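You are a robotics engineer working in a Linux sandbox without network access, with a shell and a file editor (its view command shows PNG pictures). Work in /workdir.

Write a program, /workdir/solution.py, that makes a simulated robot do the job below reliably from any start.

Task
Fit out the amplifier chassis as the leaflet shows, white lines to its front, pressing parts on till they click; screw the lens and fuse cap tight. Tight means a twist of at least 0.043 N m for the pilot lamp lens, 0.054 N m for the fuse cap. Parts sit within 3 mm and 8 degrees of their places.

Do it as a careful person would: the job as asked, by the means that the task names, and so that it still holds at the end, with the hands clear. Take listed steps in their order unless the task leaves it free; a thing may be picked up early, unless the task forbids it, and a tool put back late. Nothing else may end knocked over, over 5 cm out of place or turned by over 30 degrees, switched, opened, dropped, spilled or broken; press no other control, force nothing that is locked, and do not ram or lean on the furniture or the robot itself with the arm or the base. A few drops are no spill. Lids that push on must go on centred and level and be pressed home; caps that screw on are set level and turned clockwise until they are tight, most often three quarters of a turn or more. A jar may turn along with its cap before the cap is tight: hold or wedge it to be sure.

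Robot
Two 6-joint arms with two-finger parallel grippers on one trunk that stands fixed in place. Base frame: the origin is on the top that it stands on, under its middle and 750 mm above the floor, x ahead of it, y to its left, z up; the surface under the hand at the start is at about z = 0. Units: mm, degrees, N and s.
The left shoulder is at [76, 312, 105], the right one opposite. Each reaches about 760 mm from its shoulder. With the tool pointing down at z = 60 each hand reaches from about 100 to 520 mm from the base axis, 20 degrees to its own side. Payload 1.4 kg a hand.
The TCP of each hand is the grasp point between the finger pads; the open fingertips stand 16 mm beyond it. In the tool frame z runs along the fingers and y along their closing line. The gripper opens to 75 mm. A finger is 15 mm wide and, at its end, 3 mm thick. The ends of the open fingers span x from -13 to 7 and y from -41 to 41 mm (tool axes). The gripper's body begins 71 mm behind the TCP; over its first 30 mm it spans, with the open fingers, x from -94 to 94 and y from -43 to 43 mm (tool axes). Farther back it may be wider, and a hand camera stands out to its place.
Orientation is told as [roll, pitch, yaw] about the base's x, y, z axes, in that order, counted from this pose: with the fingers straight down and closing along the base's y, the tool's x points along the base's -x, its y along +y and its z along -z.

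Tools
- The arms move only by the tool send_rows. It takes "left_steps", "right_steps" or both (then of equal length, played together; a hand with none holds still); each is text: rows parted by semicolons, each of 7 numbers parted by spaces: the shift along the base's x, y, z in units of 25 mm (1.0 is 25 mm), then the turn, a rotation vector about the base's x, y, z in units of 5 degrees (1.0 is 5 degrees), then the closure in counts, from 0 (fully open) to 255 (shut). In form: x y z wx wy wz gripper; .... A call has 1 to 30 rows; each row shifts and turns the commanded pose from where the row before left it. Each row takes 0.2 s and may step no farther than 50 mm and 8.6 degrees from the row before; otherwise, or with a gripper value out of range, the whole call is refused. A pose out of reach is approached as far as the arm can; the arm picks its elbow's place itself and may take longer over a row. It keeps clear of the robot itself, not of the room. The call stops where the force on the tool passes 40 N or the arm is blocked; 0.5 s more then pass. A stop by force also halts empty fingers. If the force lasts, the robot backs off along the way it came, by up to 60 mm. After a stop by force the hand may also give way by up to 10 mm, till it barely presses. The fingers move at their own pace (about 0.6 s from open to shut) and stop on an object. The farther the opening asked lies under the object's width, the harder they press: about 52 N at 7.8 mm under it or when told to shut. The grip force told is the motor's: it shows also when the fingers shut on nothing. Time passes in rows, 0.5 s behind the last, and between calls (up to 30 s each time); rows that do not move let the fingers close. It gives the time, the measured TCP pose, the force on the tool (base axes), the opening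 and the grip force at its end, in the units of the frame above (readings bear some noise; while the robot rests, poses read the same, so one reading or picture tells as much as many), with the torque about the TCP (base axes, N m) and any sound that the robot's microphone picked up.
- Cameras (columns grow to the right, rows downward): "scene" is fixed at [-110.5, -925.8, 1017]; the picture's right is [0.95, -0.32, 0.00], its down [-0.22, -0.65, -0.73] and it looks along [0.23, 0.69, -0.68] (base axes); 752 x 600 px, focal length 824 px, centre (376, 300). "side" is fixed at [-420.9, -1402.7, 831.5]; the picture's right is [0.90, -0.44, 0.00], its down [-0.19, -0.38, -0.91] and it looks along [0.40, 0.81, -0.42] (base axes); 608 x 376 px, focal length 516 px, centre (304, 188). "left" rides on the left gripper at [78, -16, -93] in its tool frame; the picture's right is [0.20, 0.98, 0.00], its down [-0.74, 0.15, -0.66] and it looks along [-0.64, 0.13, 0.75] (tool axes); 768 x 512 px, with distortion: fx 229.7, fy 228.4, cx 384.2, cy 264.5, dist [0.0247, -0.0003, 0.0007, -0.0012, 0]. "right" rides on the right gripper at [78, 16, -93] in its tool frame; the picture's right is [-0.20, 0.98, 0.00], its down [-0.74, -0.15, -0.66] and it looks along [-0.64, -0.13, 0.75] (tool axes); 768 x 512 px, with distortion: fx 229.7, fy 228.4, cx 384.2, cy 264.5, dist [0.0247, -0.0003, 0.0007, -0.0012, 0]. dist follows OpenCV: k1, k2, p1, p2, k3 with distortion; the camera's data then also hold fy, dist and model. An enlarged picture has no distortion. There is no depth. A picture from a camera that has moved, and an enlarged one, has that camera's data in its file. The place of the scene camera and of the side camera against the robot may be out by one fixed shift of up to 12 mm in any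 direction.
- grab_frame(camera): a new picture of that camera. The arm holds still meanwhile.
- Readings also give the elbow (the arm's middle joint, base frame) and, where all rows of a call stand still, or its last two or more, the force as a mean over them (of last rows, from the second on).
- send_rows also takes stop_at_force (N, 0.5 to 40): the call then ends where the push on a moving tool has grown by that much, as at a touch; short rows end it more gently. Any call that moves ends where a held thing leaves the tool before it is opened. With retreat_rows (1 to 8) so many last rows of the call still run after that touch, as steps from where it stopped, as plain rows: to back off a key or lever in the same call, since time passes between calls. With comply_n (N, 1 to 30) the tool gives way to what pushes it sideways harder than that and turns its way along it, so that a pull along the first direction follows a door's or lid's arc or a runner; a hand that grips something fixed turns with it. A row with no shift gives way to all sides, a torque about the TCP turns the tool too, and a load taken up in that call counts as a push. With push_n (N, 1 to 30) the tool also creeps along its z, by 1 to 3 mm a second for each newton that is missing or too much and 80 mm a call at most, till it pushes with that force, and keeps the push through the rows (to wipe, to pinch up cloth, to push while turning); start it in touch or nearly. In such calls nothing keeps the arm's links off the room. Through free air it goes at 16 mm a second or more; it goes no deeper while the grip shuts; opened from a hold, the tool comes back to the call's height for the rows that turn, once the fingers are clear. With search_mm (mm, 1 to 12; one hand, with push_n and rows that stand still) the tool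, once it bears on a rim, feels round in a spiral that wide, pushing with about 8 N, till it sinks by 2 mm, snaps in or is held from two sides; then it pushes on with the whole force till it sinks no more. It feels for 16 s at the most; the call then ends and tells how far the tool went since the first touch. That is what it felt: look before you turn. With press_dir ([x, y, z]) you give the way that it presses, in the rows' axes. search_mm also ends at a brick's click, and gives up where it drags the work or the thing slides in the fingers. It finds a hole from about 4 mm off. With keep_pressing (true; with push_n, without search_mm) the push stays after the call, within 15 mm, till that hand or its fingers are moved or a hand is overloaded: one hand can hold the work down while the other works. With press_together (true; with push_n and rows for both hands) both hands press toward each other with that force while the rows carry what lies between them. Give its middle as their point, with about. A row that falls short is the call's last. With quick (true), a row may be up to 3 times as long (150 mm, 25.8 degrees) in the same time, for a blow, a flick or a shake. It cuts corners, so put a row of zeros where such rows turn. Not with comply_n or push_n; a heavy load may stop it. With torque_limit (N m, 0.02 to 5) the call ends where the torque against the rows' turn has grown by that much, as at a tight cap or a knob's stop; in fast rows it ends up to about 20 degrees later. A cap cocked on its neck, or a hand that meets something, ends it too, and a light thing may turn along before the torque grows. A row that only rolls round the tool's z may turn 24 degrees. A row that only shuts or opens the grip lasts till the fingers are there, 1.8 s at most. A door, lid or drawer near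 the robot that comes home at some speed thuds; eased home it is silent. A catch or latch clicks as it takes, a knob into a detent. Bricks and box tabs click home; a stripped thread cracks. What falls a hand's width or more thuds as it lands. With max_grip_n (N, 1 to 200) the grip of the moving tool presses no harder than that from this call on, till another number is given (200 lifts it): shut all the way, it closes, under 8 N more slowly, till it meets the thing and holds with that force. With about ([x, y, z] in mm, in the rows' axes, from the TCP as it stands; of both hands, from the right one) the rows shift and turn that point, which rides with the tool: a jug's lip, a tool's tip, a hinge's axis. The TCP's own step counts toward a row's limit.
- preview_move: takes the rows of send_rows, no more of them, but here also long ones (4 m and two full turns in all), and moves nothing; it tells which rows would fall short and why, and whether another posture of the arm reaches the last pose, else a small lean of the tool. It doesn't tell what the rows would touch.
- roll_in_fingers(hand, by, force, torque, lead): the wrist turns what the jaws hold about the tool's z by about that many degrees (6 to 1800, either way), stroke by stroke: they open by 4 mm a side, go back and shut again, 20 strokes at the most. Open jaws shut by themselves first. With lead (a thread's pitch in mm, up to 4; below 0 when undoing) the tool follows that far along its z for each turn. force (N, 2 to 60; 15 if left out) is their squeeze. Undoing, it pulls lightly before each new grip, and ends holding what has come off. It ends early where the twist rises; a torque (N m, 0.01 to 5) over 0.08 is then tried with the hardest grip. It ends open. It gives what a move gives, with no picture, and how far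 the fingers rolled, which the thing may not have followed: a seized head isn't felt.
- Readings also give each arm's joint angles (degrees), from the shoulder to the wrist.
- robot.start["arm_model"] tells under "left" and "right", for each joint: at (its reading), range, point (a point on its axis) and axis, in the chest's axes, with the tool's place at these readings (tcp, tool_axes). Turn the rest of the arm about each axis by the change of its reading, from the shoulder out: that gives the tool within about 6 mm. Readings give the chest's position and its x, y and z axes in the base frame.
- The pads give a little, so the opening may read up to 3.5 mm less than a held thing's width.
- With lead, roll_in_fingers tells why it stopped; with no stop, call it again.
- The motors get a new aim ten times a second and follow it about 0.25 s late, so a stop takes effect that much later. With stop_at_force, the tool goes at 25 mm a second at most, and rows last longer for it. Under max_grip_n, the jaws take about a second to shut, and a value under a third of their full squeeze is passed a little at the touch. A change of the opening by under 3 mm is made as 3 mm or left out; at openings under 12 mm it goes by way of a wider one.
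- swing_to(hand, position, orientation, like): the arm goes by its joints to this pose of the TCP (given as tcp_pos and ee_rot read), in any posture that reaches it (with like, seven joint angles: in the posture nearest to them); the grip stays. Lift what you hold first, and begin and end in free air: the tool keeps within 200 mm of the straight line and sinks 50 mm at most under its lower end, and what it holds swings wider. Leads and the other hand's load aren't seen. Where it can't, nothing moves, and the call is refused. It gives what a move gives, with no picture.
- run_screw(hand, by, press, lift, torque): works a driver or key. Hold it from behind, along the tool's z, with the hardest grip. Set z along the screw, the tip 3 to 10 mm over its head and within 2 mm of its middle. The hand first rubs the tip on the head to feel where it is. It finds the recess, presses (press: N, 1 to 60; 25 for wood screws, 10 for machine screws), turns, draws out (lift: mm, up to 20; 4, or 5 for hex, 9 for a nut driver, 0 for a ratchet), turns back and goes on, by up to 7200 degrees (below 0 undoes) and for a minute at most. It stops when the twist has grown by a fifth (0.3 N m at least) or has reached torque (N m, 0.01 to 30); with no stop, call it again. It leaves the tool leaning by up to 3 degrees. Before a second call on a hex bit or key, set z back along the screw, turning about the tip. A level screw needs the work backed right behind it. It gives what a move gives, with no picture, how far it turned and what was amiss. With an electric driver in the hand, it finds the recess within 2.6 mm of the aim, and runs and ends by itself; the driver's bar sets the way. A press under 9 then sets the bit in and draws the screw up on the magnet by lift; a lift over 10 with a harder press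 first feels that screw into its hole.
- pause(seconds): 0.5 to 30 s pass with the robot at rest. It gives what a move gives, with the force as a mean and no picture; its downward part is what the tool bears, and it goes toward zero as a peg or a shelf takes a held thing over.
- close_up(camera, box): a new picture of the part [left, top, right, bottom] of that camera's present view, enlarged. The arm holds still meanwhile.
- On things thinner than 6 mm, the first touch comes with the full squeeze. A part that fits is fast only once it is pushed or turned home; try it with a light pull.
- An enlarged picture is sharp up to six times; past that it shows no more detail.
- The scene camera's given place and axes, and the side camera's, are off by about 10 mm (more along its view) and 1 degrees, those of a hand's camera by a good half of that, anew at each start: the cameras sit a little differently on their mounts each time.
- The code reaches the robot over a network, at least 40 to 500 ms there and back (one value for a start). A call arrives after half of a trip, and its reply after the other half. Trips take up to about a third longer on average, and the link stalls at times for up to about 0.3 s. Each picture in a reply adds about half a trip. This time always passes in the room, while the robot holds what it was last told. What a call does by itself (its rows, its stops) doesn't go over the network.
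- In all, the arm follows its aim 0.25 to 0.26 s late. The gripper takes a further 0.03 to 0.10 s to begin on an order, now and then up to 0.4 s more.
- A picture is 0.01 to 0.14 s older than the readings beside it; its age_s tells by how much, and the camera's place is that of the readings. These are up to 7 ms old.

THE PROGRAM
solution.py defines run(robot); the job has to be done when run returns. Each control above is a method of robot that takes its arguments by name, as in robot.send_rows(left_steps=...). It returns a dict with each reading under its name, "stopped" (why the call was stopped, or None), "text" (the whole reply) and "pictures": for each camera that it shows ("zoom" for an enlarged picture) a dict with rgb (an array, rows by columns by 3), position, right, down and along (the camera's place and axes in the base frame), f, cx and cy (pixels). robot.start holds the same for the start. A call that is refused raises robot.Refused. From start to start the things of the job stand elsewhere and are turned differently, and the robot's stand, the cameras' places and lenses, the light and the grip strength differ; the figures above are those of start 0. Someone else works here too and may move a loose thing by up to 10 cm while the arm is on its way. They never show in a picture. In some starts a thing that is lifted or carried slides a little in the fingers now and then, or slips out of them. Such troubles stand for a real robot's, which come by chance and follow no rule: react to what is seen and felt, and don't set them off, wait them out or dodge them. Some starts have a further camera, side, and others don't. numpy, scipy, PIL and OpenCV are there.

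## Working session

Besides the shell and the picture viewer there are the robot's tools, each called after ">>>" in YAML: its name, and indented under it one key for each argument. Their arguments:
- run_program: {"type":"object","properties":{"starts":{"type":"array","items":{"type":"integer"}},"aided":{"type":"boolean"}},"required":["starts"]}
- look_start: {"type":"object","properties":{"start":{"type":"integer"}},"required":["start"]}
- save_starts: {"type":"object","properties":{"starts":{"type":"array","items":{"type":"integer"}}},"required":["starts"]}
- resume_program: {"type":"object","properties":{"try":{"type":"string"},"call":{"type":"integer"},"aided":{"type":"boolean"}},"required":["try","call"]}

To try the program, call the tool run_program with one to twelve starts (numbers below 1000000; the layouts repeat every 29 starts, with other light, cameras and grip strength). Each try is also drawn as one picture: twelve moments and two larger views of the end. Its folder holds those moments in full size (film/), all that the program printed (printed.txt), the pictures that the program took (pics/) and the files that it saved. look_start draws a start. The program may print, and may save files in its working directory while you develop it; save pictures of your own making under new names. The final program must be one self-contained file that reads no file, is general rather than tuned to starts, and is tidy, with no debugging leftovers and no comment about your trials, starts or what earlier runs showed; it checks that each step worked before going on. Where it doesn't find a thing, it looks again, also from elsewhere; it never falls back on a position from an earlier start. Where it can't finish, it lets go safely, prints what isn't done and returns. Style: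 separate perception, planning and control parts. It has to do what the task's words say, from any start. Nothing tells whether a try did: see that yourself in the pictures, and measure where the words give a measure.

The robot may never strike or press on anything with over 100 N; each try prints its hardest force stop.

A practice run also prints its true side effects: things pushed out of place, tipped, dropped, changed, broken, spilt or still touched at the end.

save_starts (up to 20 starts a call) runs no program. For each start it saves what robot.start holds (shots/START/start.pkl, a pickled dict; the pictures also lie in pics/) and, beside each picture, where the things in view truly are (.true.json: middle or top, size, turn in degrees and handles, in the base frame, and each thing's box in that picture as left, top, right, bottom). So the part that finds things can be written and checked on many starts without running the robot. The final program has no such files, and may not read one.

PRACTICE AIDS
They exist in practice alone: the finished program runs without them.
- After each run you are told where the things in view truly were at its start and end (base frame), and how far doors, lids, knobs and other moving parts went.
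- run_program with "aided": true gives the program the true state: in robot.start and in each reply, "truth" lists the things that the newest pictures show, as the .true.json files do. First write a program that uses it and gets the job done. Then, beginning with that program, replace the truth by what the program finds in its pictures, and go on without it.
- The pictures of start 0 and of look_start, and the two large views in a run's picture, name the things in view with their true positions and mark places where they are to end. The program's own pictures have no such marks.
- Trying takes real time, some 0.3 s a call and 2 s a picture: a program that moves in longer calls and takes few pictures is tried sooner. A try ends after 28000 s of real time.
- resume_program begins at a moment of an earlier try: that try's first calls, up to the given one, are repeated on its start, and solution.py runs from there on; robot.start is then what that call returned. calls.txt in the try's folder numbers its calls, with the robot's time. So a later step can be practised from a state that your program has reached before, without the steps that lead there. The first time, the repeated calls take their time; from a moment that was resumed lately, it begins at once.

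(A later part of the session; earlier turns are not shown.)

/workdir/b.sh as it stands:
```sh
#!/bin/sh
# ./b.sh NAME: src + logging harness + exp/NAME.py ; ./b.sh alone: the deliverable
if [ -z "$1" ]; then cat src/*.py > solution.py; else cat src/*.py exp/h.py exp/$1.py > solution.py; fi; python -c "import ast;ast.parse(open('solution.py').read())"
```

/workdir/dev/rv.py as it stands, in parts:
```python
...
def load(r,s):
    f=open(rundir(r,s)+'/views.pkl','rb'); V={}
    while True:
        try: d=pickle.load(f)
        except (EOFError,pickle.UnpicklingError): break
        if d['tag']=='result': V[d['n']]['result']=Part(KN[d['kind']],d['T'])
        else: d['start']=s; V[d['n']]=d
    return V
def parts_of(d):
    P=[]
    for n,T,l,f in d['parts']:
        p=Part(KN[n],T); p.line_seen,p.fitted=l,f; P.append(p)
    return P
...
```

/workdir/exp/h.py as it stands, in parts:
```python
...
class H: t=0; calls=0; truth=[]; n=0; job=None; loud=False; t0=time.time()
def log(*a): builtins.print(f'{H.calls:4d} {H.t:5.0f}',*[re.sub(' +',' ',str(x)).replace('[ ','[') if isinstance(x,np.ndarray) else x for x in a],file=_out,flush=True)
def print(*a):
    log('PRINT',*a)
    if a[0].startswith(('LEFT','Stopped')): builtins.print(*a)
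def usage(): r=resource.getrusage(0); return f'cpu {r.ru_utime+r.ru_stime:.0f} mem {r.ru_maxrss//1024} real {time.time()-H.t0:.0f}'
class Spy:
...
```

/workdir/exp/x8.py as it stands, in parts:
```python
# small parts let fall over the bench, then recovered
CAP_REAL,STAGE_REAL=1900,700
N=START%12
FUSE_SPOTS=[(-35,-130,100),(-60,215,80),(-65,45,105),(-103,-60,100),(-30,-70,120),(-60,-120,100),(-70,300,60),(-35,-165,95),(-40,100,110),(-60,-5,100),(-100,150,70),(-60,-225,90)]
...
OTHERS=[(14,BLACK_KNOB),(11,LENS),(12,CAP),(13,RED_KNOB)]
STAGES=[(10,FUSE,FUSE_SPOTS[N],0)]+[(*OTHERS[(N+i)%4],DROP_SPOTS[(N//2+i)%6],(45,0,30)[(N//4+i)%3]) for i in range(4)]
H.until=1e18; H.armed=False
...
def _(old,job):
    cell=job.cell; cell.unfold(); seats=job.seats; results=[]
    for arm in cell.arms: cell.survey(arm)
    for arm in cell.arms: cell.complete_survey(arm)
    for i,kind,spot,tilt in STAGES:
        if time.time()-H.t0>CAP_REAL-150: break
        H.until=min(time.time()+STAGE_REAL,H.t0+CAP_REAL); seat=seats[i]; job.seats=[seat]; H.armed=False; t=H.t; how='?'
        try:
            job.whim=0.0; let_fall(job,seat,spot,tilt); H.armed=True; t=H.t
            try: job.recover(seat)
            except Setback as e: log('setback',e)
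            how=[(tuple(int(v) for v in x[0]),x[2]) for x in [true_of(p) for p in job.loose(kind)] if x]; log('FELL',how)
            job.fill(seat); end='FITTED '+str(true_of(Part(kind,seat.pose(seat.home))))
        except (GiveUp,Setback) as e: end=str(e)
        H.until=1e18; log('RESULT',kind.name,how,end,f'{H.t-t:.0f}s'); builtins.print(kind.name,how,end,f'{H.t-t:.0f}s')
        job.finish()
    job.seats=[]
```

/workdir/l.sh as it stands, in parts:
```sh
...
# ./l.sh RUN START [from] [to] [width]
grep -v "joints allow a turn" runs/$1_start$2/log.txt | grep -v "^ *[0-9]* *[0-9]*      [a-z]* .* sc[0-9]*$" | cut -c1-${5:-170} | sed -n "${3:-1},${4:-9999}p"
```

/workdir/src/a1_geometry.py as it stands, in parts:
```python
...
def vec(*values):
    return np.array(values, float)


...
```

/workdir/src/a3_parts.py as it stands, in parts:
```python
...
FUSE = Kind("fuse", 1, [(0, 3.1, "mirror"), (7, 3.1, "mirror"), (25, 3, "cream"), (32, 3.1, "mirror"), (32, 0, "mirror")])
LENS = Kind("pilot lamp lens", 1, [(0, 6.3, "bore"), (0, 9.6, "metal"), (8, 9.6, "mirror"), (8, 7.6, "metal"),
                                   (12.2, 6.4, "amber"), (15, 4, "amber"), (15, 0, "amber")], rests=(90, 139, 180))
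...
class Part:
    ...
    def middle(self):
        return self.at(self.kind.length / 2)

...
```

```bash
cd /workdir && cat src/h_arm.py | sed -n 1,234p; sed -n '/LET FALL pilot/,$p' runs/044_start304/log.txt | head -0; grep -n -B14 -A6 "held up" runs/044_start304/log.txt | cut -c1-190 | head -50
```

```text
# ======================================================================================
# Control: one arm. Its joints are soft, so it is told poses through its model, and presses
# by aiming beyond what it touches.
# ======================================================================================


class Setback(Exception):
    """A step did not go as it should."""


class GiveUp(Exception):
    """The job cannot go on."""


def closure_for(gap):
    return int(np.clip(round(255 * (1 - gap / OPEN)), 0, 255))


class Arm:
    BENCH_GUESS = vec(260.0, 120.0, 0.0)
    LEFT_LENS = vec(77.5, -16.1, -93.4)  # in the tool frame, as the robot reckons it

    def __init__(self, robot, name):
        self.robot, self.name = robot, name
        self.kinematics = Kinematics(robot.start["arm_model"][name], robot.start["chest position"])
        self.model = ArmModel(self.kinematics, self.BENCH_GUESS)
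        self.rest_posture = vec(50.0 * self.kinematics.sign_of_side, -28.0, 108.0, 80.0, 0.0, 0.0)
        self.closure, self.play, self.q, self.clicked = 0, 0.0, None, False
        self.part, self.held, self.held_gap = None, None, 0.0
        self._note(robot.start)
        self.aim, camera = self.read, View(robot.start["pictures"][name]).T
        self.lens = pose((inv(self.read) @ camera)[:3, :3], self.LEFT_LENS * (1, self.kinematics.sign_of_side, 1))
        self.camera_shift = (camera - self.read @ self.lens)[:3, 3]  # by which all its pictures are told to be off

    def _note(self, reply):
        self.reply, self.gap = reply, reply[f"{self.name}_finger_gap"]
        self.clicked |= bool(re.search(r"heard:.*(snap|click)", reply["text"]))
        self._note_pose(pose_from_reading(reply[f"{self.name}_tcp_pos"], reply[f"{self.name}_ee_rot"]))

    def _note_pose(self, read):
        self.read, q = read, self.kinematics.inverse(read)
        self._note_swing(self.kinematics.from_reading(self.reply[f"{self.name}_joint angles"]) if np.isnan(q).any() else q)
        if self.part:
            self.part.T = self.tool @ self.held

    def _note_swing(self, q):
        if self.q is not None:
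            self.play = float(np.clip(self.play + (q[0] - self.q[0]) / 0.15, -1, 1))
        self.q = q

    @property
    def tool(self):
        """Where the tool truly is."""
        return self.model.tool(self.q, self.play)

    @property
    def aimed(self):
        """Where the tool would truly be if it touched nothing."""
        q = self.kinematics.inverse(self.aim)
        return self.tool if np.isnan(q).any() else self.model.tool(q, self.play)

    @property
    def foot(self):
        return self.model.on_bench(self.kinematics.base * (1, 1, 0))

    @property
    def load(self):
        """The held part as balls in the tool frame."""
        return Part(self.part.kind, self.held).balls() if self.part else None

    def solids(self, q=None):
        """The arm as an obstacle for the other one, with the room that the robot keeps round it."""
        (shoulder, elbow, wrist, root), T = self.model.chain(self.q if q is None else q)
        return [post(shoulder + 60 * EZ, 85), rod(shoulder, elbow, 80), rod(elbow, wrist, 80), rod(wrist, root, 80),
                Solid(T @ pose(p=(5, 0, -110)), (140, 100, 90)), Solid(T @ pose(p=(-35, 0, -12)), (75, 80, 48))]

    def stand_solids(self):
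        """The arm's own foot, and the mast that stands between the arms."""
        x, y, _ = self.foot
        mast = self.model.on_bench(vec(-20, 0, 0)) * (1, 1, 0)
        return [block((x - 52, x + 52, y - 118, y + 118), 35.0), post(vec(x, y, 130), 58), post(mast + 700 * EZ, 86)]

    def reaches(self, T, margin=-2.0):
        return self.kinematics.margin(self.model.joints(T, self.play)) > margin

    def posture(self, T):
        if not self.reaches(T):
            raise Setback(f"a pose is out of the {self.name} arm's reach")
        return self.model.joints(T, self.play)

    def _row(self, A, B):
        step = np.concatenate([(B[:3, 3] - A[:3, 3]) / 25.0, rotvec(B[:3, :3] @ A[:3, :3].T) / 5.0])
        return " ".join(f"{v:.4f}" for v in step) + f" {self.closure}"

    def _send(self, aims, **options):
        """Steps through these aims, given as the motors read them; gives why it has not got there, if so."""
        for first in range(0, len(aims), 30):
            poses = [self.aim] + aims[first:first + 30]
            rows = "; ".join(self._row(A, B) for A, B in zip(poses, poses[1:]))
            try:
                self._note(self.robot.send_rows(**{f"{self.name}_steps": rows}, **options))
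            except self.robot.Refused as refusal:
                raise Setback(f"a move was refused: {refusal}")
            stopped = self.reply["stopped"]
            self.aim = self.read if stopped else poses[-1]
            if self.part and (stopped or self.gap < 0.5 * self.held_gap):
                self._note(self.robot.pause(seconds=0.5))
                if self.gap < 0.5 * self.held_gap:
                    raise Setback(f"the {self.part.kind.name} has left the fingers")
            if stopped or "out of reach" in self.reply["text"]:
                return stopped or "a pose is out of its reach"
        return None

    def _send_all(self, aims, **options):
        stopped = self._send(aims, **options)
        if stopped:
            raise Setback(f"the {self.name} arm was stopped: {stopped}")

    def follow(self, path, stride=42.0):
        """Goes through a path of postures in free air, slowing down at its corners."""
        aims, self.aim = [], self.read
        for a, b in zip(path, path[1:]):
            fine = [self.kinematics.forward(q) for q in np.linspace(a, b, 17)]
            gaps = np.array([pose_gap(A, B) for A, B in zip(fine, fine[1:])]).max(0) * 16
            count = math.ceil(max(gaps[0] / stride, gaps[1] / 8.2, 0.01))
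            pace = np.concatenate([[0.35], np.ones(count - 1), [0.45, 0.2]])
            aims += [self.kinematics.forward(a + (b - a) * share) for share in np.cumsum(pace) / pace.sum()]
            self._note_swing(b)
        self._send_all(aims)
        if pose_gap(self.read, self.aim)[0] > 22:
            raise Setback(f"the {self.name} arm is held up")

    def _pressing(self, q, force, outward=0.0):
        """The joints to aim for, so that the held part's foot, stopped at a posture, presses down."""
        kinematics = self.kinematics
        return np.clip(kinematics.pressing(q, self.held[:3, 3], force, outward), kinematics.low + 1, kinematics.high - 1)

    def _aims(self, poses, stride, force=0.0):
        """The aims along straight lines through true poses, at most a stride apart."""
        aims = [self.aim]
        for q in map(self.posture, poses):
            A, B = aims[-1], self.kinematics.forward(self._pressing(q, force) if force else q)
            distance, angle = pose_gap(A, B)
            count = math.ceil(max(distance / stride, angle / 8.4, 0.01))
            aims += [blend(A, B, (i + 1) / count) for i in range(count)]
        return aims[1:]

    def glide(self, *poses, stride=8.0):
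        self._send_all(self._aims(poses, stride))

    def pull(self, T):
        """Aims for a pose that the held part may keep the hand from; False if it is cut short."""
        return not self._send(self._aims([T], 4.0))

    def rub(self, poses, force):
        """Draws the held part's foot over a surface with this force, or more where the arm is stiff,
        and ends bearing on it a little harder."""
        q, forward = self.posture(poses[-1]), self.kinematics.forward
        give = max(forward(q)[2, 3] - forward(self._pressing(q, 1.0))[2, 3], 0.7)
        self._send_all(self._aims(poses, 9.0, force * max(1, 2 / give)) + [forward(self._pressing(q, max(5, 7 / give)))])

    def close_in(self, T, last=8.0):
        """Goes straight to a pose, and makes up for its lag before the last stretch; gives whether nothing held it up."""
        near = blend(T, self.tool, min(last / (pose_gap(T, self.tool)[0] + 1e-6), 0.6))
        for goal, within in ((near, 12.0), (T, 6.0)):
            self.aim = self.read
            self.glide(goal)
            if pose_gap(self.tool, goal)[0] > within:
                return False
        self.settle(T, 1.6, 2)
        return pose_gap(self.tool, T)[0] < 4

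    def twist(self, poses, torque):
        """Turns through true poses; gives whether this much torque has stopped it."""
        stopped = self._send(self._aims(poses, 12.0), torque_limit=torque)
        if stopped and "torque" not in stopped:
            raise Setback(f"the {self.name} arm was stopped: {stopped}")
        return bool(stopped)

    def settle(self, T, within=0.8, tries=3):
        """Corrects what the soft joints leave over; only for use in free air."""
        for _ in range(tries):
            if max(pose_gap(self.tool, T)) < within:
                break
            self.aim = self.read
            self.glide(T, stride=6.0)

    def press(self, q, force):
        """Presses the held part's foot down on what has stopped it at a posture; False if it is cut short.

        Close to its own stand the arm also presses a little outward, since it may not aim into the stand."""
        start = self.kinematics.inverse(self.aim)
        goal = self._pressing(q, force, 0.1 * (norm((self.part.middle - self.foot)[:2]) < 175))
        count = math.ceil(np.abs(goal - start).max() / 0.8 + 0.01)
        return not self._send([self.kinematics.forward(step) for step in np.linspace(start, goal, count + 1)[1:]])

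    def set_gap(self, gap, force=200):
        self.closure = closure_for(gap)
        self._send([self.aim], max_grip_n=force)

    def grip(self, part, force):
        """Closes the fingers on a part, which comes to lie midway between them."""
        self.set_gap(0, force)
        held = Part(part.kind, inv(self.tool) @ part.T)
        if abs(held.axis[1]) > 0.7:
            touch, R = held.middle, align(held.axis, held.axis * EY)
        else:
            touch, R = held.at((10 * EZ - held.at(0)) @ held.axis), align(held.axis, held.axis * (1, 0, 1))
        self.held = pose(R @ held.T[:3, :3], touch * (1, 0, 1) + R @ (held.at(0) - touch))
        self.part, self.held_gap = part, self.gap

    def release(self, gap, gently=False):
        """Opens the fingers; gently, they first let the part come to rest between them."""
        self.part = None
        if gently:
            self.set_gap(self.gap + 4.5)
        self.set_gap(gap)

    def picture(self, box=None):
        """A picture from the hand's camera, or an enlarged part of it, with the lens's true pose."""
        if box is None:
            reply = self.robot.grab_frame(camera=self.name)
        else:
            reply = self.robot.close_up(camera=self.name, box=[int(round(b)) for b in box])
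        view = View(reply["pictures"]["zoom" if box is not None else self.name])
        camera = shifted(view.T, -self.camera_shift)
        if box is None:  # the arm may have crept on since its last reading
            self._note_pose(camera @ inv(self.lens))
        view.shot = Shot(self.q, self.play, inv(self.read) @ camera)
        view.past_fingers = view.shot.lens[:3, :3].T @ vec(1.0, 0.0, 0.62)
        view.T, view.gap = self.model.camera(view.shot), self.gap
        return view
127- 263   511   grip moved [-0.5 0.4 -0.5] foot[16.9 -296.9 10.1] t0.0 F[-0.6 -0.9 0.7] Mz0.01 gap17.5 g57 aim[0.1 -0.4 0.7]
128- 264   513   taken foot[18. -299.1 37.9] t0.5 F[-1.2 3.5 -0.9] Mz0.00 gap17.5 g57 aim[-0.9 2.3 -2.9]
129- 265   515    travel off 5.2/0.7 2s [-70.2 40.4 56.4 72. -7.8 -51.6] [-70.4 40.2 55.7 72.3 -7.9 -51.9]
130- 265   515 LET FALL black kno [ -39.1 -277.6 74.4] t0.2 l145 | err [-2.1 -0.6 1.4] t0 dl1
131- 266   516   release foot[-39.1 -277.6 65.4] t0.2 F[2.3 -3.1 0.7] Mz0.03 gap17.5 g57 aim[-1. -2.2 4.6] moved [0.2 0.2 0.4]
132- 267   517  SEARCH black knob [-39.1 -277.6 74.4]
133- 271   526  searched True ['black kno [ -36.3 -277.1 18.2] t0.0 l144 | err [ 1.7 -0.1 0.2] t0 dl0']
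134- 272   530    get_clear right [0.1 0.4 -0.3]
135- 272   530 FELL [((-38, -277, 18), 0)]
136- 272   530 SEAT shaft 2 black knob cpu 216 mem 322 real 1085
137- 272   530  TAKE left SEAT c8.7 [-36.3 -277.1 18.2] t0 lean0 h23 gap18 tool0>0 to [-59. 117. 61.] t0
138- 276   540   again #55 cam0.5 True moved 1.3 like 0.83 black kno [ -37.4 -277.4 18.9] t0.0 l145 | err [ 0.6 -0.4 0.9] t0 dl1
139- 277   542 RESULT black knob [((-38, -277, 18), 0)] RECOVERED 25s
140- 279   551  TAKE right SEAT c16.6 [80.6 -284.4 17.8] t0 lean0 h18 gap19 tool0>0 to [-59. -95. 59.5] t0
141: 280   558 RESULT pilot lamp lens ? the right arm is held up 7s
142- 281   559    > stopped in row 1 (right hand): the held thing left the tool; the commanded pose is now the measured one
143- 281   559 PRINT While clearing away: the right arm was stopped: stopped in row 1 (right hand): the held thing left the tool; the commanded pose is now the measured one.
144- 281   559  TAKE left SEAT c7.4 [-115.8 -133. 21.7] t0 lean0 h28 gap21 tool0>0 to [-59. -160. 70.5] t0
145- 285   574   again #56 cam0.4 True moved 0.2 like 0.91 fuse cap [-115.7 -133. 21.8] t0.0 | err [ 0.3 0. -0.2] t0
146- 289   580   grip moved [1. 0.8 -1.4] foot[-115.7 -133. 9.3] t0.0 F[0.2 2.2 0.2] Mz0.02 gap19.8 g34 aim[-0.3 -1.2 2.3]
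147- 290   582   taken foot[-116.1 -131.8 29.6] t0.6 F[0.2 0.9 -1. ] Mz-0.03 gap19.8 g33 aim[0.9 -1. 4.7]
```

```bash
cd /workdir && grep -E "^ *(277|278|279|280|281)[ :.]" runs/044_start304/calls.txt | cut -c1-900; cat runs/043_start922/printed.txt | head; python - <<'E'
exec(open('/workdir/dev/rv.py').read())
V=load(44,304)
d=[d for d in V.values() if d['call']<=277][-1]
for p in parts_of(d):
    if p.middle[1]<-100: print(p.kind.name,p.middle,round(p.tilt),p.fitted)
E
```

```text
277 542.2 s send_rows
278 549.9 s send_rows
279 550.9 s send_rows
280 558.1 s send_rows
281 559.2 s send_rows
black knob: the right arm is held up
black knob: the right arm is held up
All parts are fitted.
shield [ -77.69 -324.21   22.32] 90 False
shield [ -26.67 -426.17   22.11] 90 False
red knob [ -75.97 -384.38   18.98] 0 False
black knob [  17.24 -343.28   19.15] 0 True
red knob [  36.25 -241.64   19.74] 0 False
fuse cap [-115.78 -132.96   21.67] 0 False
black knob [ -25.9  -333.37   18.52] 0 True
pilot lamp lens [  80.6  -284.45   17.84] 0 False
shield [  79.73 -335.56   40.67] 0 False
black knob [ -36.3  -277.08   18.21] 0 False
```

```bash
cd /workdir && ls runs/043_start922 runs/043_start922/film | head -40; ls runs/043_start922/pics | wc -l; sed -n 1,191p src/f_paths.py
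```

```text
runs/043_start922:
calls.txt
film
film.png
pics
printed.txt
solution.py

runs/043_start922/film:
00_0s.png
01_39s.png
02_99s.png
03_175s.png
04_301s.png
05_444s.png
06_612s.png
07_847s.png
08_1102s.png
09_1368s.png
10_1601s.png
11_1831s.png
544


# ======================================================================================
# Planning: the arm's shape, clear paths and places to look from
# ======================================================================================

OPEN = 75.0
LINK_RADIUS = 41.0
RANDOM = np.random.default_rng(0)


def finger_edge(z):
    """The x of a finger's sloping edge; its straight edge is at x = 7 and its tip at z = 16."""
    return np.interp(z, (-50, -40, -20, 0, 8, 16), (-95, -68, -44, -24, -13, -8))


@functools.lru_cache(maxsize=None)
def hand_balls(gap, side):
    """Balls (x, y, z, radius in the tool frame) that fill the fingers, the gripper and its camera."""
    balls = []
    for z in (15.5, 10, 4, -3, -11, -20, -30, -41, -53):
        r = np.interp(z, (-55, -30, -10, 0, 7, 16), (22, 13, 8, 5.5, 4.4, 3)) / 2
        far = finger_edge(z)
        for x in np.linspace(7 - r, far + r, 1 + math.ceil((7 - far - 2 * r) / max(5, 1.6 * r))):
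            balls += [(x, s * (gap / 2 + r), z, r) for s in (1, -1)]
    wide = max(45, gap / 2 + 25) - 12
    balls += [(x, y, -77, 12.5) for x in np.linspace(-83, -5, 5) for y in np.linspace(-wide, wide, 6)]
    balls += [(-44, 0, z, 31) for z in (-105, -130, -155, -178)]
    balls += [(-15 + 93 * t, -16 * side * t, -118, 10) for t in np.linspace(0, 1, 7)]
    return np.array(balls + [(88, -16 * side, -103, 20)], float)


@functools.lru_cache(maxsize=None)
def hand_groups(gap, closed_gap, side):
    """The hand's balls and its closed fingertips in groups of neighbours.

    The balls are made the larger the farther they are from the fingertips."""
    closed = hand_balls(closed_gap, side)
    balls = np.concatenate([hand_balls(gap, side), closed[closed[:, 2] > 0]])
    balls[:, 3] += 0.03 * np.maximum(np.hypot(balls[:, 0], balls[:, 2] - 8) - 15, 0)
    groups = [balls]
    while len(groups) < 16:
        group = groups.pop(int(np.argmax([np.ptp(g[:, :3], axis=0).max() * len(g) ** 0.5 for g in groups])))
        along = group[:, np.ptp(group[:, :3], axis=0).argmax()]
        groups += [group[along <= along.mean()], group[along > along.mean()]]
    return np.array([np.resize(group, (max(map(len, groups)), 4)) for group in groups])


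class Clearance:
    """How far an arm, with its fingers at a gap and a load (balls in the tool frame), keeps from a room."""

    LEVERS = np.radians(vec(430, 430, 380, 260, 190, 110))

    def __init__(self, model, room, gap, load=None):
        self.model, self.room = model, room
        self.balls = hand_balls(round(gap), model.kinematics.sign_of_side)
        if load is not None:
            self.balls = np.concatenate([self.balls, load])

    def of_hand(self, T):
        return float((self.room.distances(apply(T, self.balls[:, :3])).min(1) - self.balls[:, 3]).min())

    def of_arm(self, q):
        (shoulder, elbow, wrist, root), T = self.model.chain(q)
        links = np.concatenate([np.linspace(elbow, wrist, 6, endpoint=False), apply(T, self.model.kinematics.wrist_points(q))])
        clear = self.room.distances(np.concatenate([apply(T, self.balls[:, :3]), links])).min(1)
        clear -= np.concatenate([self.balls[:, 3], np.full(len(links), LINK_RADIUS)])
        return float(min(clear.min(), 3.5 * self.model.kinematics.folding_margin(q), (root - shoulder) @ level(q[0]) - 45))

    def travel(self, a, b):
        """About the farthest that any point of the hand goes between two postures."""
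        return norm((b - a) * self.LEVERS)


def plan_path(clearance, start, goal, margin=16.0):
    """Postures from start to goal, clear of the room between each and the next; None if none are found.

    Close to either end the path may come as near to things as that end does."""
    ends = [(q, min(clearance.of_arm(q) - 1.0, margin)) for q in (start, goal)]

    def spare(q):
        wanted = min([margin] + [clear + 0.2 * clearance.travel(q, end) for end, clear in ends])
        return clearance.of_arm(q) - wanted

    def reach(a, b):
        """How much of the way from a to b is free."""
        length, done = clearance.travel(a, b), 0.0
        room = spare(a)
        while done < length:
            ahead = min(length, done + max(7.0, 0.8 * room))
            room = spare(a + (b - a) * ahead / length)
            if room < 0:
                return done / length
            done = ahead
        return 1.0

    if reach(start, goal) == 1.0:
        return [start, goal]
    kinematics = clearance.model.kinematics
    low = np.maximum(np.minimum(start, goal) - (25, 35, 45, 50, 30, 50), kinematics.low + 5)
    high = np.minimum(np.maximum(start, goal) + (25, 12, 20, 20, 30, 50), kinematics.high - 5)
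    trees = [[[start]], [[goal]]]
    ceiling = max(kinematics.forward(start)[2, 3], kinematics.forward(goal)[2, 3], 140.0) + 40
    for attempt in range(500):
        target, tips = min(RANDOM.uniform(low, high, (8, 6)), key=lambda q: max(kinematics.forward(q)[2, 3], ceiling + attempt / 2)), []
        for tree in trees[::1 if attempt % 2 else -1]:
            branch = min(tree, key=lambda path: clearance.travel(path[-1], target))
            share = reach(branch[-1], target)
            if share == 0:
                break
            target = branch[-1] + (target - branch[-1]) * (share if share == 1 else 0.85 * share)
            tree.append(branch + [target])
            tips.append(share)
        if len(tips) == 2 and tips[1] == 1.0:
            return shorten(trees[0][-1] + trees[1][-1][-2::-1], reach)
    return None


def shorten(path, reach):
    """Drops corners of a path and draws the others in, as far as it stays clear."""
    for attempt in range(12):
        i = 1
        while i < len(path) - 1:
            before, corner, after = path[i - 1:i + 2]
            if attempt % 4 == 0 and reach(before, after) == 1.0:
                del path[i]
                continue
            middle = before + (after - before) * RANDOM.uniform(0.2, 0.8)
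            drawn = corner + (middle - corner) * RANDOM.uniform(0.0, 0.7, 6)
            if reach(before, drawn) == 1.0 and reach(drawn, after) == 1.0:
                path[i] = drawn
            i += 1
    return path


def way_clear(clearance, q):
    """Where the tool gets farthest from things by a short straight move, without first coming nearer to them."""
    model, kinematics = clearance.model, clearance.model.kinematics
    tool, start = model.tool(q), clearance.of_arm(q)
    best, merit = tool, min(start, 18.0)
    for main in (-tool[:3, 2], EZ):
        for way in [main] + [unit(main + aside * level(a)) for aside in (0.35, 1.0, 4.0) for a in range(0, 360, 45)]:
            for far in range(5, 76, 5):
                T = shifted(tool, far * way)
                posture = model.joints(T)
                if kinematics.margin(posture) < min(kinematics.margin(q), 1.0) or clearance.of_arm(posture) < min(start, 4.0) - 1.2:
                    break
                worth = min(clearance.of_arm(posture), 18.0) - far / 40 - 2 * norm(way - main)
                best, merit = max((best, merit), (T, worth), key=lambda option: option[1])
    return best


def way_out(clearance, tool, part, rise=25.0):
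    """The tool's poses that lift a part it has just gripped, drawing it out sideways first if that is clearer."""
    model = clearance.model
    if part.tilt < 60:
        return [shifted(tool, rise * part.axis)]

    def squeeze(aside):
        steps = [aside * share for share in (0.3, 0.6, 1)] + [aside + rise * share * EZ for share in (0.2, 0.5, 1)]
        beyond = min(model.kinematics.margin(model.joints(shifted(tool, step))) for step in (aside, steps[-1])) < 0
        return sum(max(0.0, 1.5 - clearance.of_hand(shifted(tool, step))) for step in steps) + norm(aside) / 20 + 100 * beyond

    aside = min([0 * EZ] + [far * level(a) + 0.5 * EZ for far in (5, 12, 25, 38, 50) for a in range(0, 360, 30)], key=squeeze)
    return [shifted(tool, aside), shifted(tool, aside + rise * EZ)]


def tool_turns(tilts, yaw_step):
    """Orientations of the tool: pointing down or leaning by these angles, at every heading."""
    leans = [rot(level(a) * tilt) for tilt in tilts for a in range(0, 360, 45 if tilt else 360)]
    return np.array([lean @ rot(EZ * yaw) @ TOOL_DOWN for lean in leans for yaw in range(0, 360, yaw_step)])


LOOKING_TURNS = tool_turns((0, 10, 20, 30, 42), 15)


def viewpoint(clearance, now, eye, target, margin=22.0, heading_wanted=None):
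    """A clear posture, close to the present one, with the camera at eye and the target well in its picture."""
    model = clearance.model
    lens = vec(CAMERA_AT[0], -16 * model.kinematics.sign_of_side, CAMERA_AT[2])
    way = unit(target - eye) @ LOOKING_TURNS
    down = np.degrees(np.arctan2(-way[:, 0], way[:, 2]))
    across = np.degrees(np.arcsin(way[:, 1]))
    off_centre = np.hypot((down - 14) / 9, across / 22)
    poses = np.array([pose(R, eye - R @ lens) for R in LOOKING_TURNS[off_centre < 1]]).reshape(-1, 4, 4)
    postures = model.rough_joints(poses)
    cost = np.linalg.norm((postures - now) * clearance.LEVERS, axis=1) + 110 * off_centre[off_centre < 1]
    if heading_wanted is not None:
        cost += 8 * np.abs(wrap(np.degrees(np.arctan2(-poses[:, 1, 0], -poses[:, 0, 0])) - heading_wanted))
    reached = model.kinematics.margin(postures) > 5
    return next((q for q in postures[reached][np.argsort(cost[reached])][:40] if clearance.of_arm(q) > margin), None)
```

```bash
cd /workdir && ls runs/044_start304/film; grep -h "held up" runs/*/printed.txt runs/*/log.txt | sed 's/^ *[0-9]* *[0-9]* //' | sort | uniq -c; grep -l "held up" runs/*/log.txt | tr '\n' ' '; echo; grep -h -B3 "held up" runs/0[2-4]*/log.txt | grep -v "^--" | cut -c1-170 | tail -40
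```

```text
00_0s.png
01_29s.png
02_59s.png
03_111s.png
04_151s.png
05_186s.png
06_249s.png
07_316s.png
08_408s.png
09_507s.png
10_682s.png
11_805s.png
      1 PRINT red knob: the left arm is held up
      2 PRINT shield: the right arm is held up
      1 RESULT pilot lamp lens ? the right arm is held up 7s
      4 black knob: the right arm is held up
      1 pilot lamp lens ? the right arm is held up 7s
      2 shield: the right arm is held up
runs/027_start159/log.txt runs/044_start304/log.txt runs/044_start311/log.txt 
 576   856    get_clear left [-0. 0.1 0.2]
 577   859    get_clear right [0.4 1.7 2.7]
 577   859  TAKE right park c19.2 [80.5 -335.7 40.2] t0 lean0 h58 gap26 tool0>0 to [-80. -260. 9.] t0
 578   865 PRINT shield: the right arm is held up
 595   889    get_clear left [-0. 0.1 -0. ]
 596   892    get_clear right [10.7 -8.4 55.4]
 596   892  TAKE right park c19.8 [80.9 -336.2 39.4] t0 lean0 h44 gap26 tool0>0 to [-80. -260. 9.] t0
 597   895 PRINT shield: the right arm is held up
 276   540   again #55 cam0.5 True moved 1.3 like 0.83 black kno [ -37.4 -277.4 18.9] t0.0 l145 | err [ 0.6 -0.4 0.9] t0 dl1
 277   542 RESULT black knob [((-38, -277, 18), 0)] RECOVERED 25s
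 279   551  TAKE right SEAT c16.6 [80.6 -284.4 17.8] t0 lean0 h18 gap19 tool0>0 to [-59. -95. 59.5] t0
 280   558 RESULT pilot lamp lens ? the right arm is held up 7s
 330   570 FELL [((-103, -176, 18), 0)]
 330   570 SEAT shaft 1 red knob cpu 114 mem 324 real 1018
 330   570  TAKE left park c42.7 [-102.1 -176.3 19.2] t0 lean4 h24 gap18 tool4>4 to [-50. -245. 9.] t0
 332   581 PRINT red knob: the left arm is held up
```

```bash
cd /workdir && grep -l "held up" runs/*/printed.txt; sed -n '/TAKE right park c19.2/,+26p' runs/027_start159/log.txt | cut -c1-200; ls runs/043_start922/pics | tail -3; cat runs/043_start922/pics/$(ls runs/043_start922/pics | grep json | tail -1)
```

```text
runs/027_start159/printed.txt
runs/035_start400/printed.txt
runs/043_start922/printed.txt
runs/044_start304/printed.txt
 577   859  TAKE right park c19.2 [80.5 -335.7 40.2] t0 lean0 h58 gap26 tool0>0 to [-80. -260. 9.] t0
 578   865 PRINT shield: the right arm is held up
 579   866    get_clear left [-0. 0. 0.1]
 580   868    get_clear right [0.1 -0. 0. ]
 580   868  TAKE right park c18.7 [80.5 -335.7 40.2] t0 lean0 h51 gap26 tool0>0 to [-80. -260. 9.] t0
 581   872    travel off 15.8/7.5 4s [18. 11.2 99.4 65.3 -6.5 35.1] [19. 11. 99.2 65.5 0.8 33.7]
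 583   872   again #76 cam0.6 True moved 1.6 like 0.41 shield [ 80.7 -337.2 39.7] t0.0 | err [ 1. -3.2 -1.3] t0
 586   876     close_in False 2 [7.1 -4.1 1.3] tcp[71.7 -339.1 57.8] F[-9.7 1.6 7.5] Mz0.29 gap38.1 g0 aim[7.9 1.8 1.3]
 586   876 PRINT shield: the fingers met something on their way to the shield
 587   878    get_clear left [-0. 0. 0.1]
 588   880    get_clear right [13.1 -10.6 45.3]
 588   880  TAKE right park c19.5 [80.7 -337.2 39.7] t0 lean0 h44 gap26 tool0>0 to [-80. -260. 9.] t0
 589   884    travel off 6.8/2.1 3s [18.3 10. 99.2 64.8 1.4 34.2] [18.8 10.8 99.5 65.3 0.8 33.4]
 591   884   again #77 cam0.3 True moved 1.1 like 0.60 shield [ 80.9 -336.2 39.4] t0.0 | err [ 1.2 -1.2 -1.6] t0
 594   888     close_in False 2 [-0.7 3.9 3.5] tcp[81.6 -332.4 48.5] F[-4.8 4.6 2.2] Mz0.15 gap38.1 g1 aim[-1.8 -3.9 3.4]
 594   888 PRINT shield: the fingers met something on their way to the shield
 595   889    get_clear left [-0. 0.1 -0. ]
 596   892    get_clear right [10.7 -8.4 55.4]
 596   892  TAKE right park c19.8 [80.9 -336.2 39.4] t0 lean0 h44 gap26 tool0>0 to [-80. -260. 9.] t0
 597   895 PRINT shield: the right arm is held up
 598   897    get_clear left [-0.4 0.5 -0. ]
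 599   898    get_clear right [-0.1 0.6 0. ]
 599   898  TAKE right park c19.8 [80.9 -336.2 39.4] t0 lean0 h58 gap26 tool0>0 to [-80. -260. 9.] t0
 602   902   again #78 cam0.4 True moved 3.3 like 0.63 shield [ 81.1 -333. 40.3] t0.0 | err [ 0.4 -0. -0.7] t0
 605   906     close_in False 2 [0.7 -0.1 -4.4] tcp[79.6 -332.3 71.2] F[1.4 0.1 2.2] Mz-0.01 gap38.1 g0 aim[0.5 -0.3 -4.5]
 605   906 PRINT shield: the fingers met something on their way to the shield
 606   907    get_clear left [0.1 -0.1 0. ]
985_left.png
986_zoom.json
986_zoom.png
{"position": [198.6, 294.4, 195.0], "right": [0.9994, -0.017, 0.0295], "down": [-0.0324, -0.7354, 0.6769], "along": [0.0102, -0.6774, -0.7355], "f": 573.4, "cx": 375.0, "cy": 313.1, "age_s": 0.033}
```

```bash
cd /workdir && python - <<'E'
exec(open('/workdir/dev/rv.py').read())
import re
for run in ('043_start922','035_start400'):
    d='/workdir/runs/'+run
    calls=[l.split() for l in open(d+'/calls.txt') if l.strip() and l.split()[0].isdigit()]
    print(run,len(calls),calls[-1])
    names=sorted(f for f in os.listdir(d+'/pics') if f.endswith('.json') and 'zoom' not in f)
    rows=[]
    for f in names:
        n=int(f.split('_')[0])
        if 'right' in f and n>700:
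            j=json.load(open(d+'/pics/'+f)); rows.append((n,(vec(*j['position'])-(259,150,0)).round(),vec(*j['along']).round(2)))
    for n,p,a in rows[-26:]: print(n,p,a)
    break
print([ (t['name'],(vec(*t['centre'])-(259,150,0)).round().tolist()) for f in glob.glob('/workdir/shots/23/pics/*scene*.true.json') for t in json.load(open(f))['things'] if 'knob' in t['name']])
E
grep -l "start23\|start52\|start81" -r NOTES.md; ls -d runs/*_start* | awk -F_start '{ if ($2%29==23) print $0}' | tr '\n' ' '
```

```text
043_start922 1019 ['1019', '1831.0', 's', 'send_rows']
1004 [  36. -490.  129.] [-0.14  0.81 -0.57]
1014 [-114.  -39.  174.] [ 0.35  0.84 -0.42]
1019 [ -41. -302.  141.] [-0.64  0.4  -0.66]
1022 [ -26. -289.  124.] [-0.72  0.4  -0.57]
707 [ 127. -335.  148.] [-0.44  0.52 -0.73]
715 [  1. -97. 194.] [-0.66  0.18 -0.73]
797 [ -18. -135.  188.] [-0.53  0.48 -0.69]
800 [-154. -321.  154.] [ 0.69 -0.08 -0.72]
808 [   2. -162.  225.] [-0.65  0.19 -0.74]
863 [ -78. -231.  204.] [ 0.    0.74 -0.68]
866 [ -37. -340.  144.] [-0.42  0.59 -0.69]
874 [ -93. -170.  150.] [ 0.39 -0.47 -0.79]
938 [  70. -256.  159.] [-0.04 -0.6  -0.8 ]
947 [-135. -186.  155.] [ 0.38 -0.47 -0.8 ]
[('amplifier knob', [46.0, -230.0, 18.0]), ('amplifier knob', [17.0, -295.0, 18.0]), ('amplifier knob', [66.0, -333.0, 18.0])]
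runs/012_start23 runs/029_start197 runs/030_start226 runs/031_start255 runs/033_start284 runs/035_start400 runs/036_start400 runs/037_start400 runs/039_start458 runs/040_start458 runs/040_start487 runs/040_start516 runs/040_start545 runs/040_start574 runs/040_start603 runs/041_start632 runs/041_start661 runs/041_start690 runs/041_start719 runs/041_start748 runs/041_start777 runs/042_start806 runs/042_start835 runs/042_start864 runs/042_start893 runs/043_start922 
```

```bash
cd /workdir && python - <<'E'
exec(open('/workdir/dev/rv.py').read())
d='/workdir/runs/043_start922'
fs=sorted((int(f.split('_')[0]),f) for f in os.listdir(d+'/pics') if f.endswith('.json') and 'zoom' not in f)
calls=[l.split() for l in open(d+'/calls.txt') if l.strip() and l.split()[0].isdigit()]
g=[c for c in calls if c[3]=='grab_frame']; fs=[f for f in fs if f[0]>0]
print(len(g),len(fs))
last=0
for c,(n,f) in list(zip(g[::-1],fs[::-1]))[:24][::-1]:
    j=json.load(open(d+'/pics/'+f)); k=int(c[0])
    print(f,'call',k,c[1],(vec(*j['position'])-(259,150,0)).round(),vec(*j['along']).round(2),'| before:',' '.join(f"{float(calls[i][1])-float(calls[i-1][1]):.0f}" for i in range(max(last,k-14),k-1) if calls[i][3]=='send_rows')); last=k
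E
```

```text
133 133
866_right.json call 812 1479.8 [ -37. -340.  144.] [-0.42  0.59 -0.69] | before: 1 1 1 5 1 1 1 1 4
874_right.json call 820 1493.0 [ -93. -170.  150.] [ 0.39 -0.47 -0.79] | before: 1 1 1 1 2 7
885_left.json call 831 1513.2 [-118. -227.  148.] [ 0.63 -0.24 -0.74] | before: 2 1 1 1 2 1 1 4 7
897_left.json call 842 1531.8 [-61.  85. 194.] [ 0.03  0.69 -0.72] | before: 1 1 1 1 1 1 2 8 2
912_left.json call 857 1549.1 [-58.  85. 194.] [ 0.01  0.68 -0.73] | before: 1 1 1 1 1 1 2 1 2 1 2 1 1
915_left.json call 860 1558.0 [ -83. -260.  129.] [ 0.74 -0.37 -0.57] | before: 8
924_left.json call 869 1574.7 [-158.   97.  171.] [ 0.81  0.15 -0.57] | before: 1 1 1 1 2 3 7
934_left.json call 879 1585.3 [-162.   97.  174.] [ 0.8   0.14 -0.58] | before: 1 1 1 1 2 1 1 1
938_right.json call 883 1594.5 [  70. -256.  159.] [-0.04 -0.6  -0.8 ] | before: 5 4
947_right.json call 891 1604.5 [-135. -186.  155.] [ 0.38 -0.47 -0.8 ] | before: 1 1 1 1 2 3
958_left.json call 902 1625.2 [-168. -265.  151.] [ 0.67 -0.06 -0.74] | before: 2 1 1 1 1 1 4 8 1
966_left.json call 910 1637.3 [-63. 144. 197.] [ 0.01 -0.68 -0.73] | before: 1 1 1 1 2 6
985_left.json call 929 1685.3 [-60. 144. 195.] [ 0.01 -0.68 -0.74] | before: 1 7 6 7 1 7 7 1 1 1 2 1 1
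1000_left.json call 943 1701.2 [-61. 144. 193.] [ 0.01 -0.67 -0.74] | before: 1 1 1 1 1 1 2 2 2 1 1 1
1004_right.json call 947 1714.3 [  36. -490.  129.] [-0.14  0.81 -0.57] | before: 7 5
1014_right.json call 957 1730.7 [-114.  -39.  174.] [ 0.35  0.84 -0.42] | before: 1 1 1 1 2 6 2 1
1019_right.json call 962 1740.8 [ -41. -302.  141.] [-0.64  0.4  -0.66] | before: 6 1 2
1022_right.json call 965 1743.8 [ -26. -289.  124.] [-0.72  0.4  -0.57] | before: 2
1034_left.json call 977 1768.0 [-178. -241.  148.] [ 0.63 -0.24 -0.74] | before: 2 1 1 1 1 1 1 7 8 1
1043_left.json call 985 1780.7 [-41.  91. 194.] [-0.18 -0.66 -0.73] | before: 1 1 1 1 2 6
1053_left.json call 995 1791.5 [-35.  93. 192.] [-0.21 -0.65 -0.73] | before: 1 1 1 2 1 2 1 1
1056_left.json call 998 1797.8 [  75. -196.  163.] [-0.34 -0.4  -0.85] | before: 6
1064_left.json call 1006 1809.9 [-17.  -2. 212.] [-0.41 -0.31 -0.86] | before: 1 1 1 1 2 5
1074_left.json call 1016 1822.4 [-21.  -4. 208.] [-0.42 -0.29 -0.86] | before: 1 1 1 2 2 2 1 1
```

```bash
cd /workdir && python - <<'E'
s=open('/workdir/exp/x8.py').read()
s=s.replace("CAP_REAL,STAGE_REAL=1900,700","CAP_REAL,STAGE_REAL=1750,850")
i=s.index("STAGES=["); j=s.index("\n",i)
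s=s[:i]+"""LENS_SPOTS=[(-35,-130,115),(-60,-235,95),(-40,-280,80),(-30,-75,120),(-60,-250,110),(-20,-300,90)]
FUSE_SPOTS[8]=(-45,20,110); FUSE_SPOTS[9]=(-50,-50,100)
L=[(11,LENS,LENS_SPOTS[(N+i)%6],(30,40,15)[(N+i)%3]) for i in range(3)]; F=[(10,FUSE,FUSE_SPOTS[N],(0,25)[N%4>1])]
STAGES=L+F if N%2 else F+L"""+s[j:]
s=s.replace("""        if time.time()-H.t0>CAP_REAL-150: break
""","""        if time.time()-H.t0>CAP_REAL-150: break
        if kind is LENS:
            if getattr(H,'tumbled',0): continue
            for p in cell.parts:
                if p.kind is LENS: p.fitted=False
""")
s=s.replace("log('FELL',how)","log('FELL',how); H.tumbled=getattr(H,'tumbled',0) or (kind is LENS and any(x[1]>20 for x in how))")
open('/workdir/exp/x9.py','w').write(s)
E
./b.sh x9 && cp -r src bak/src_19b
```

```text
(no output)
```

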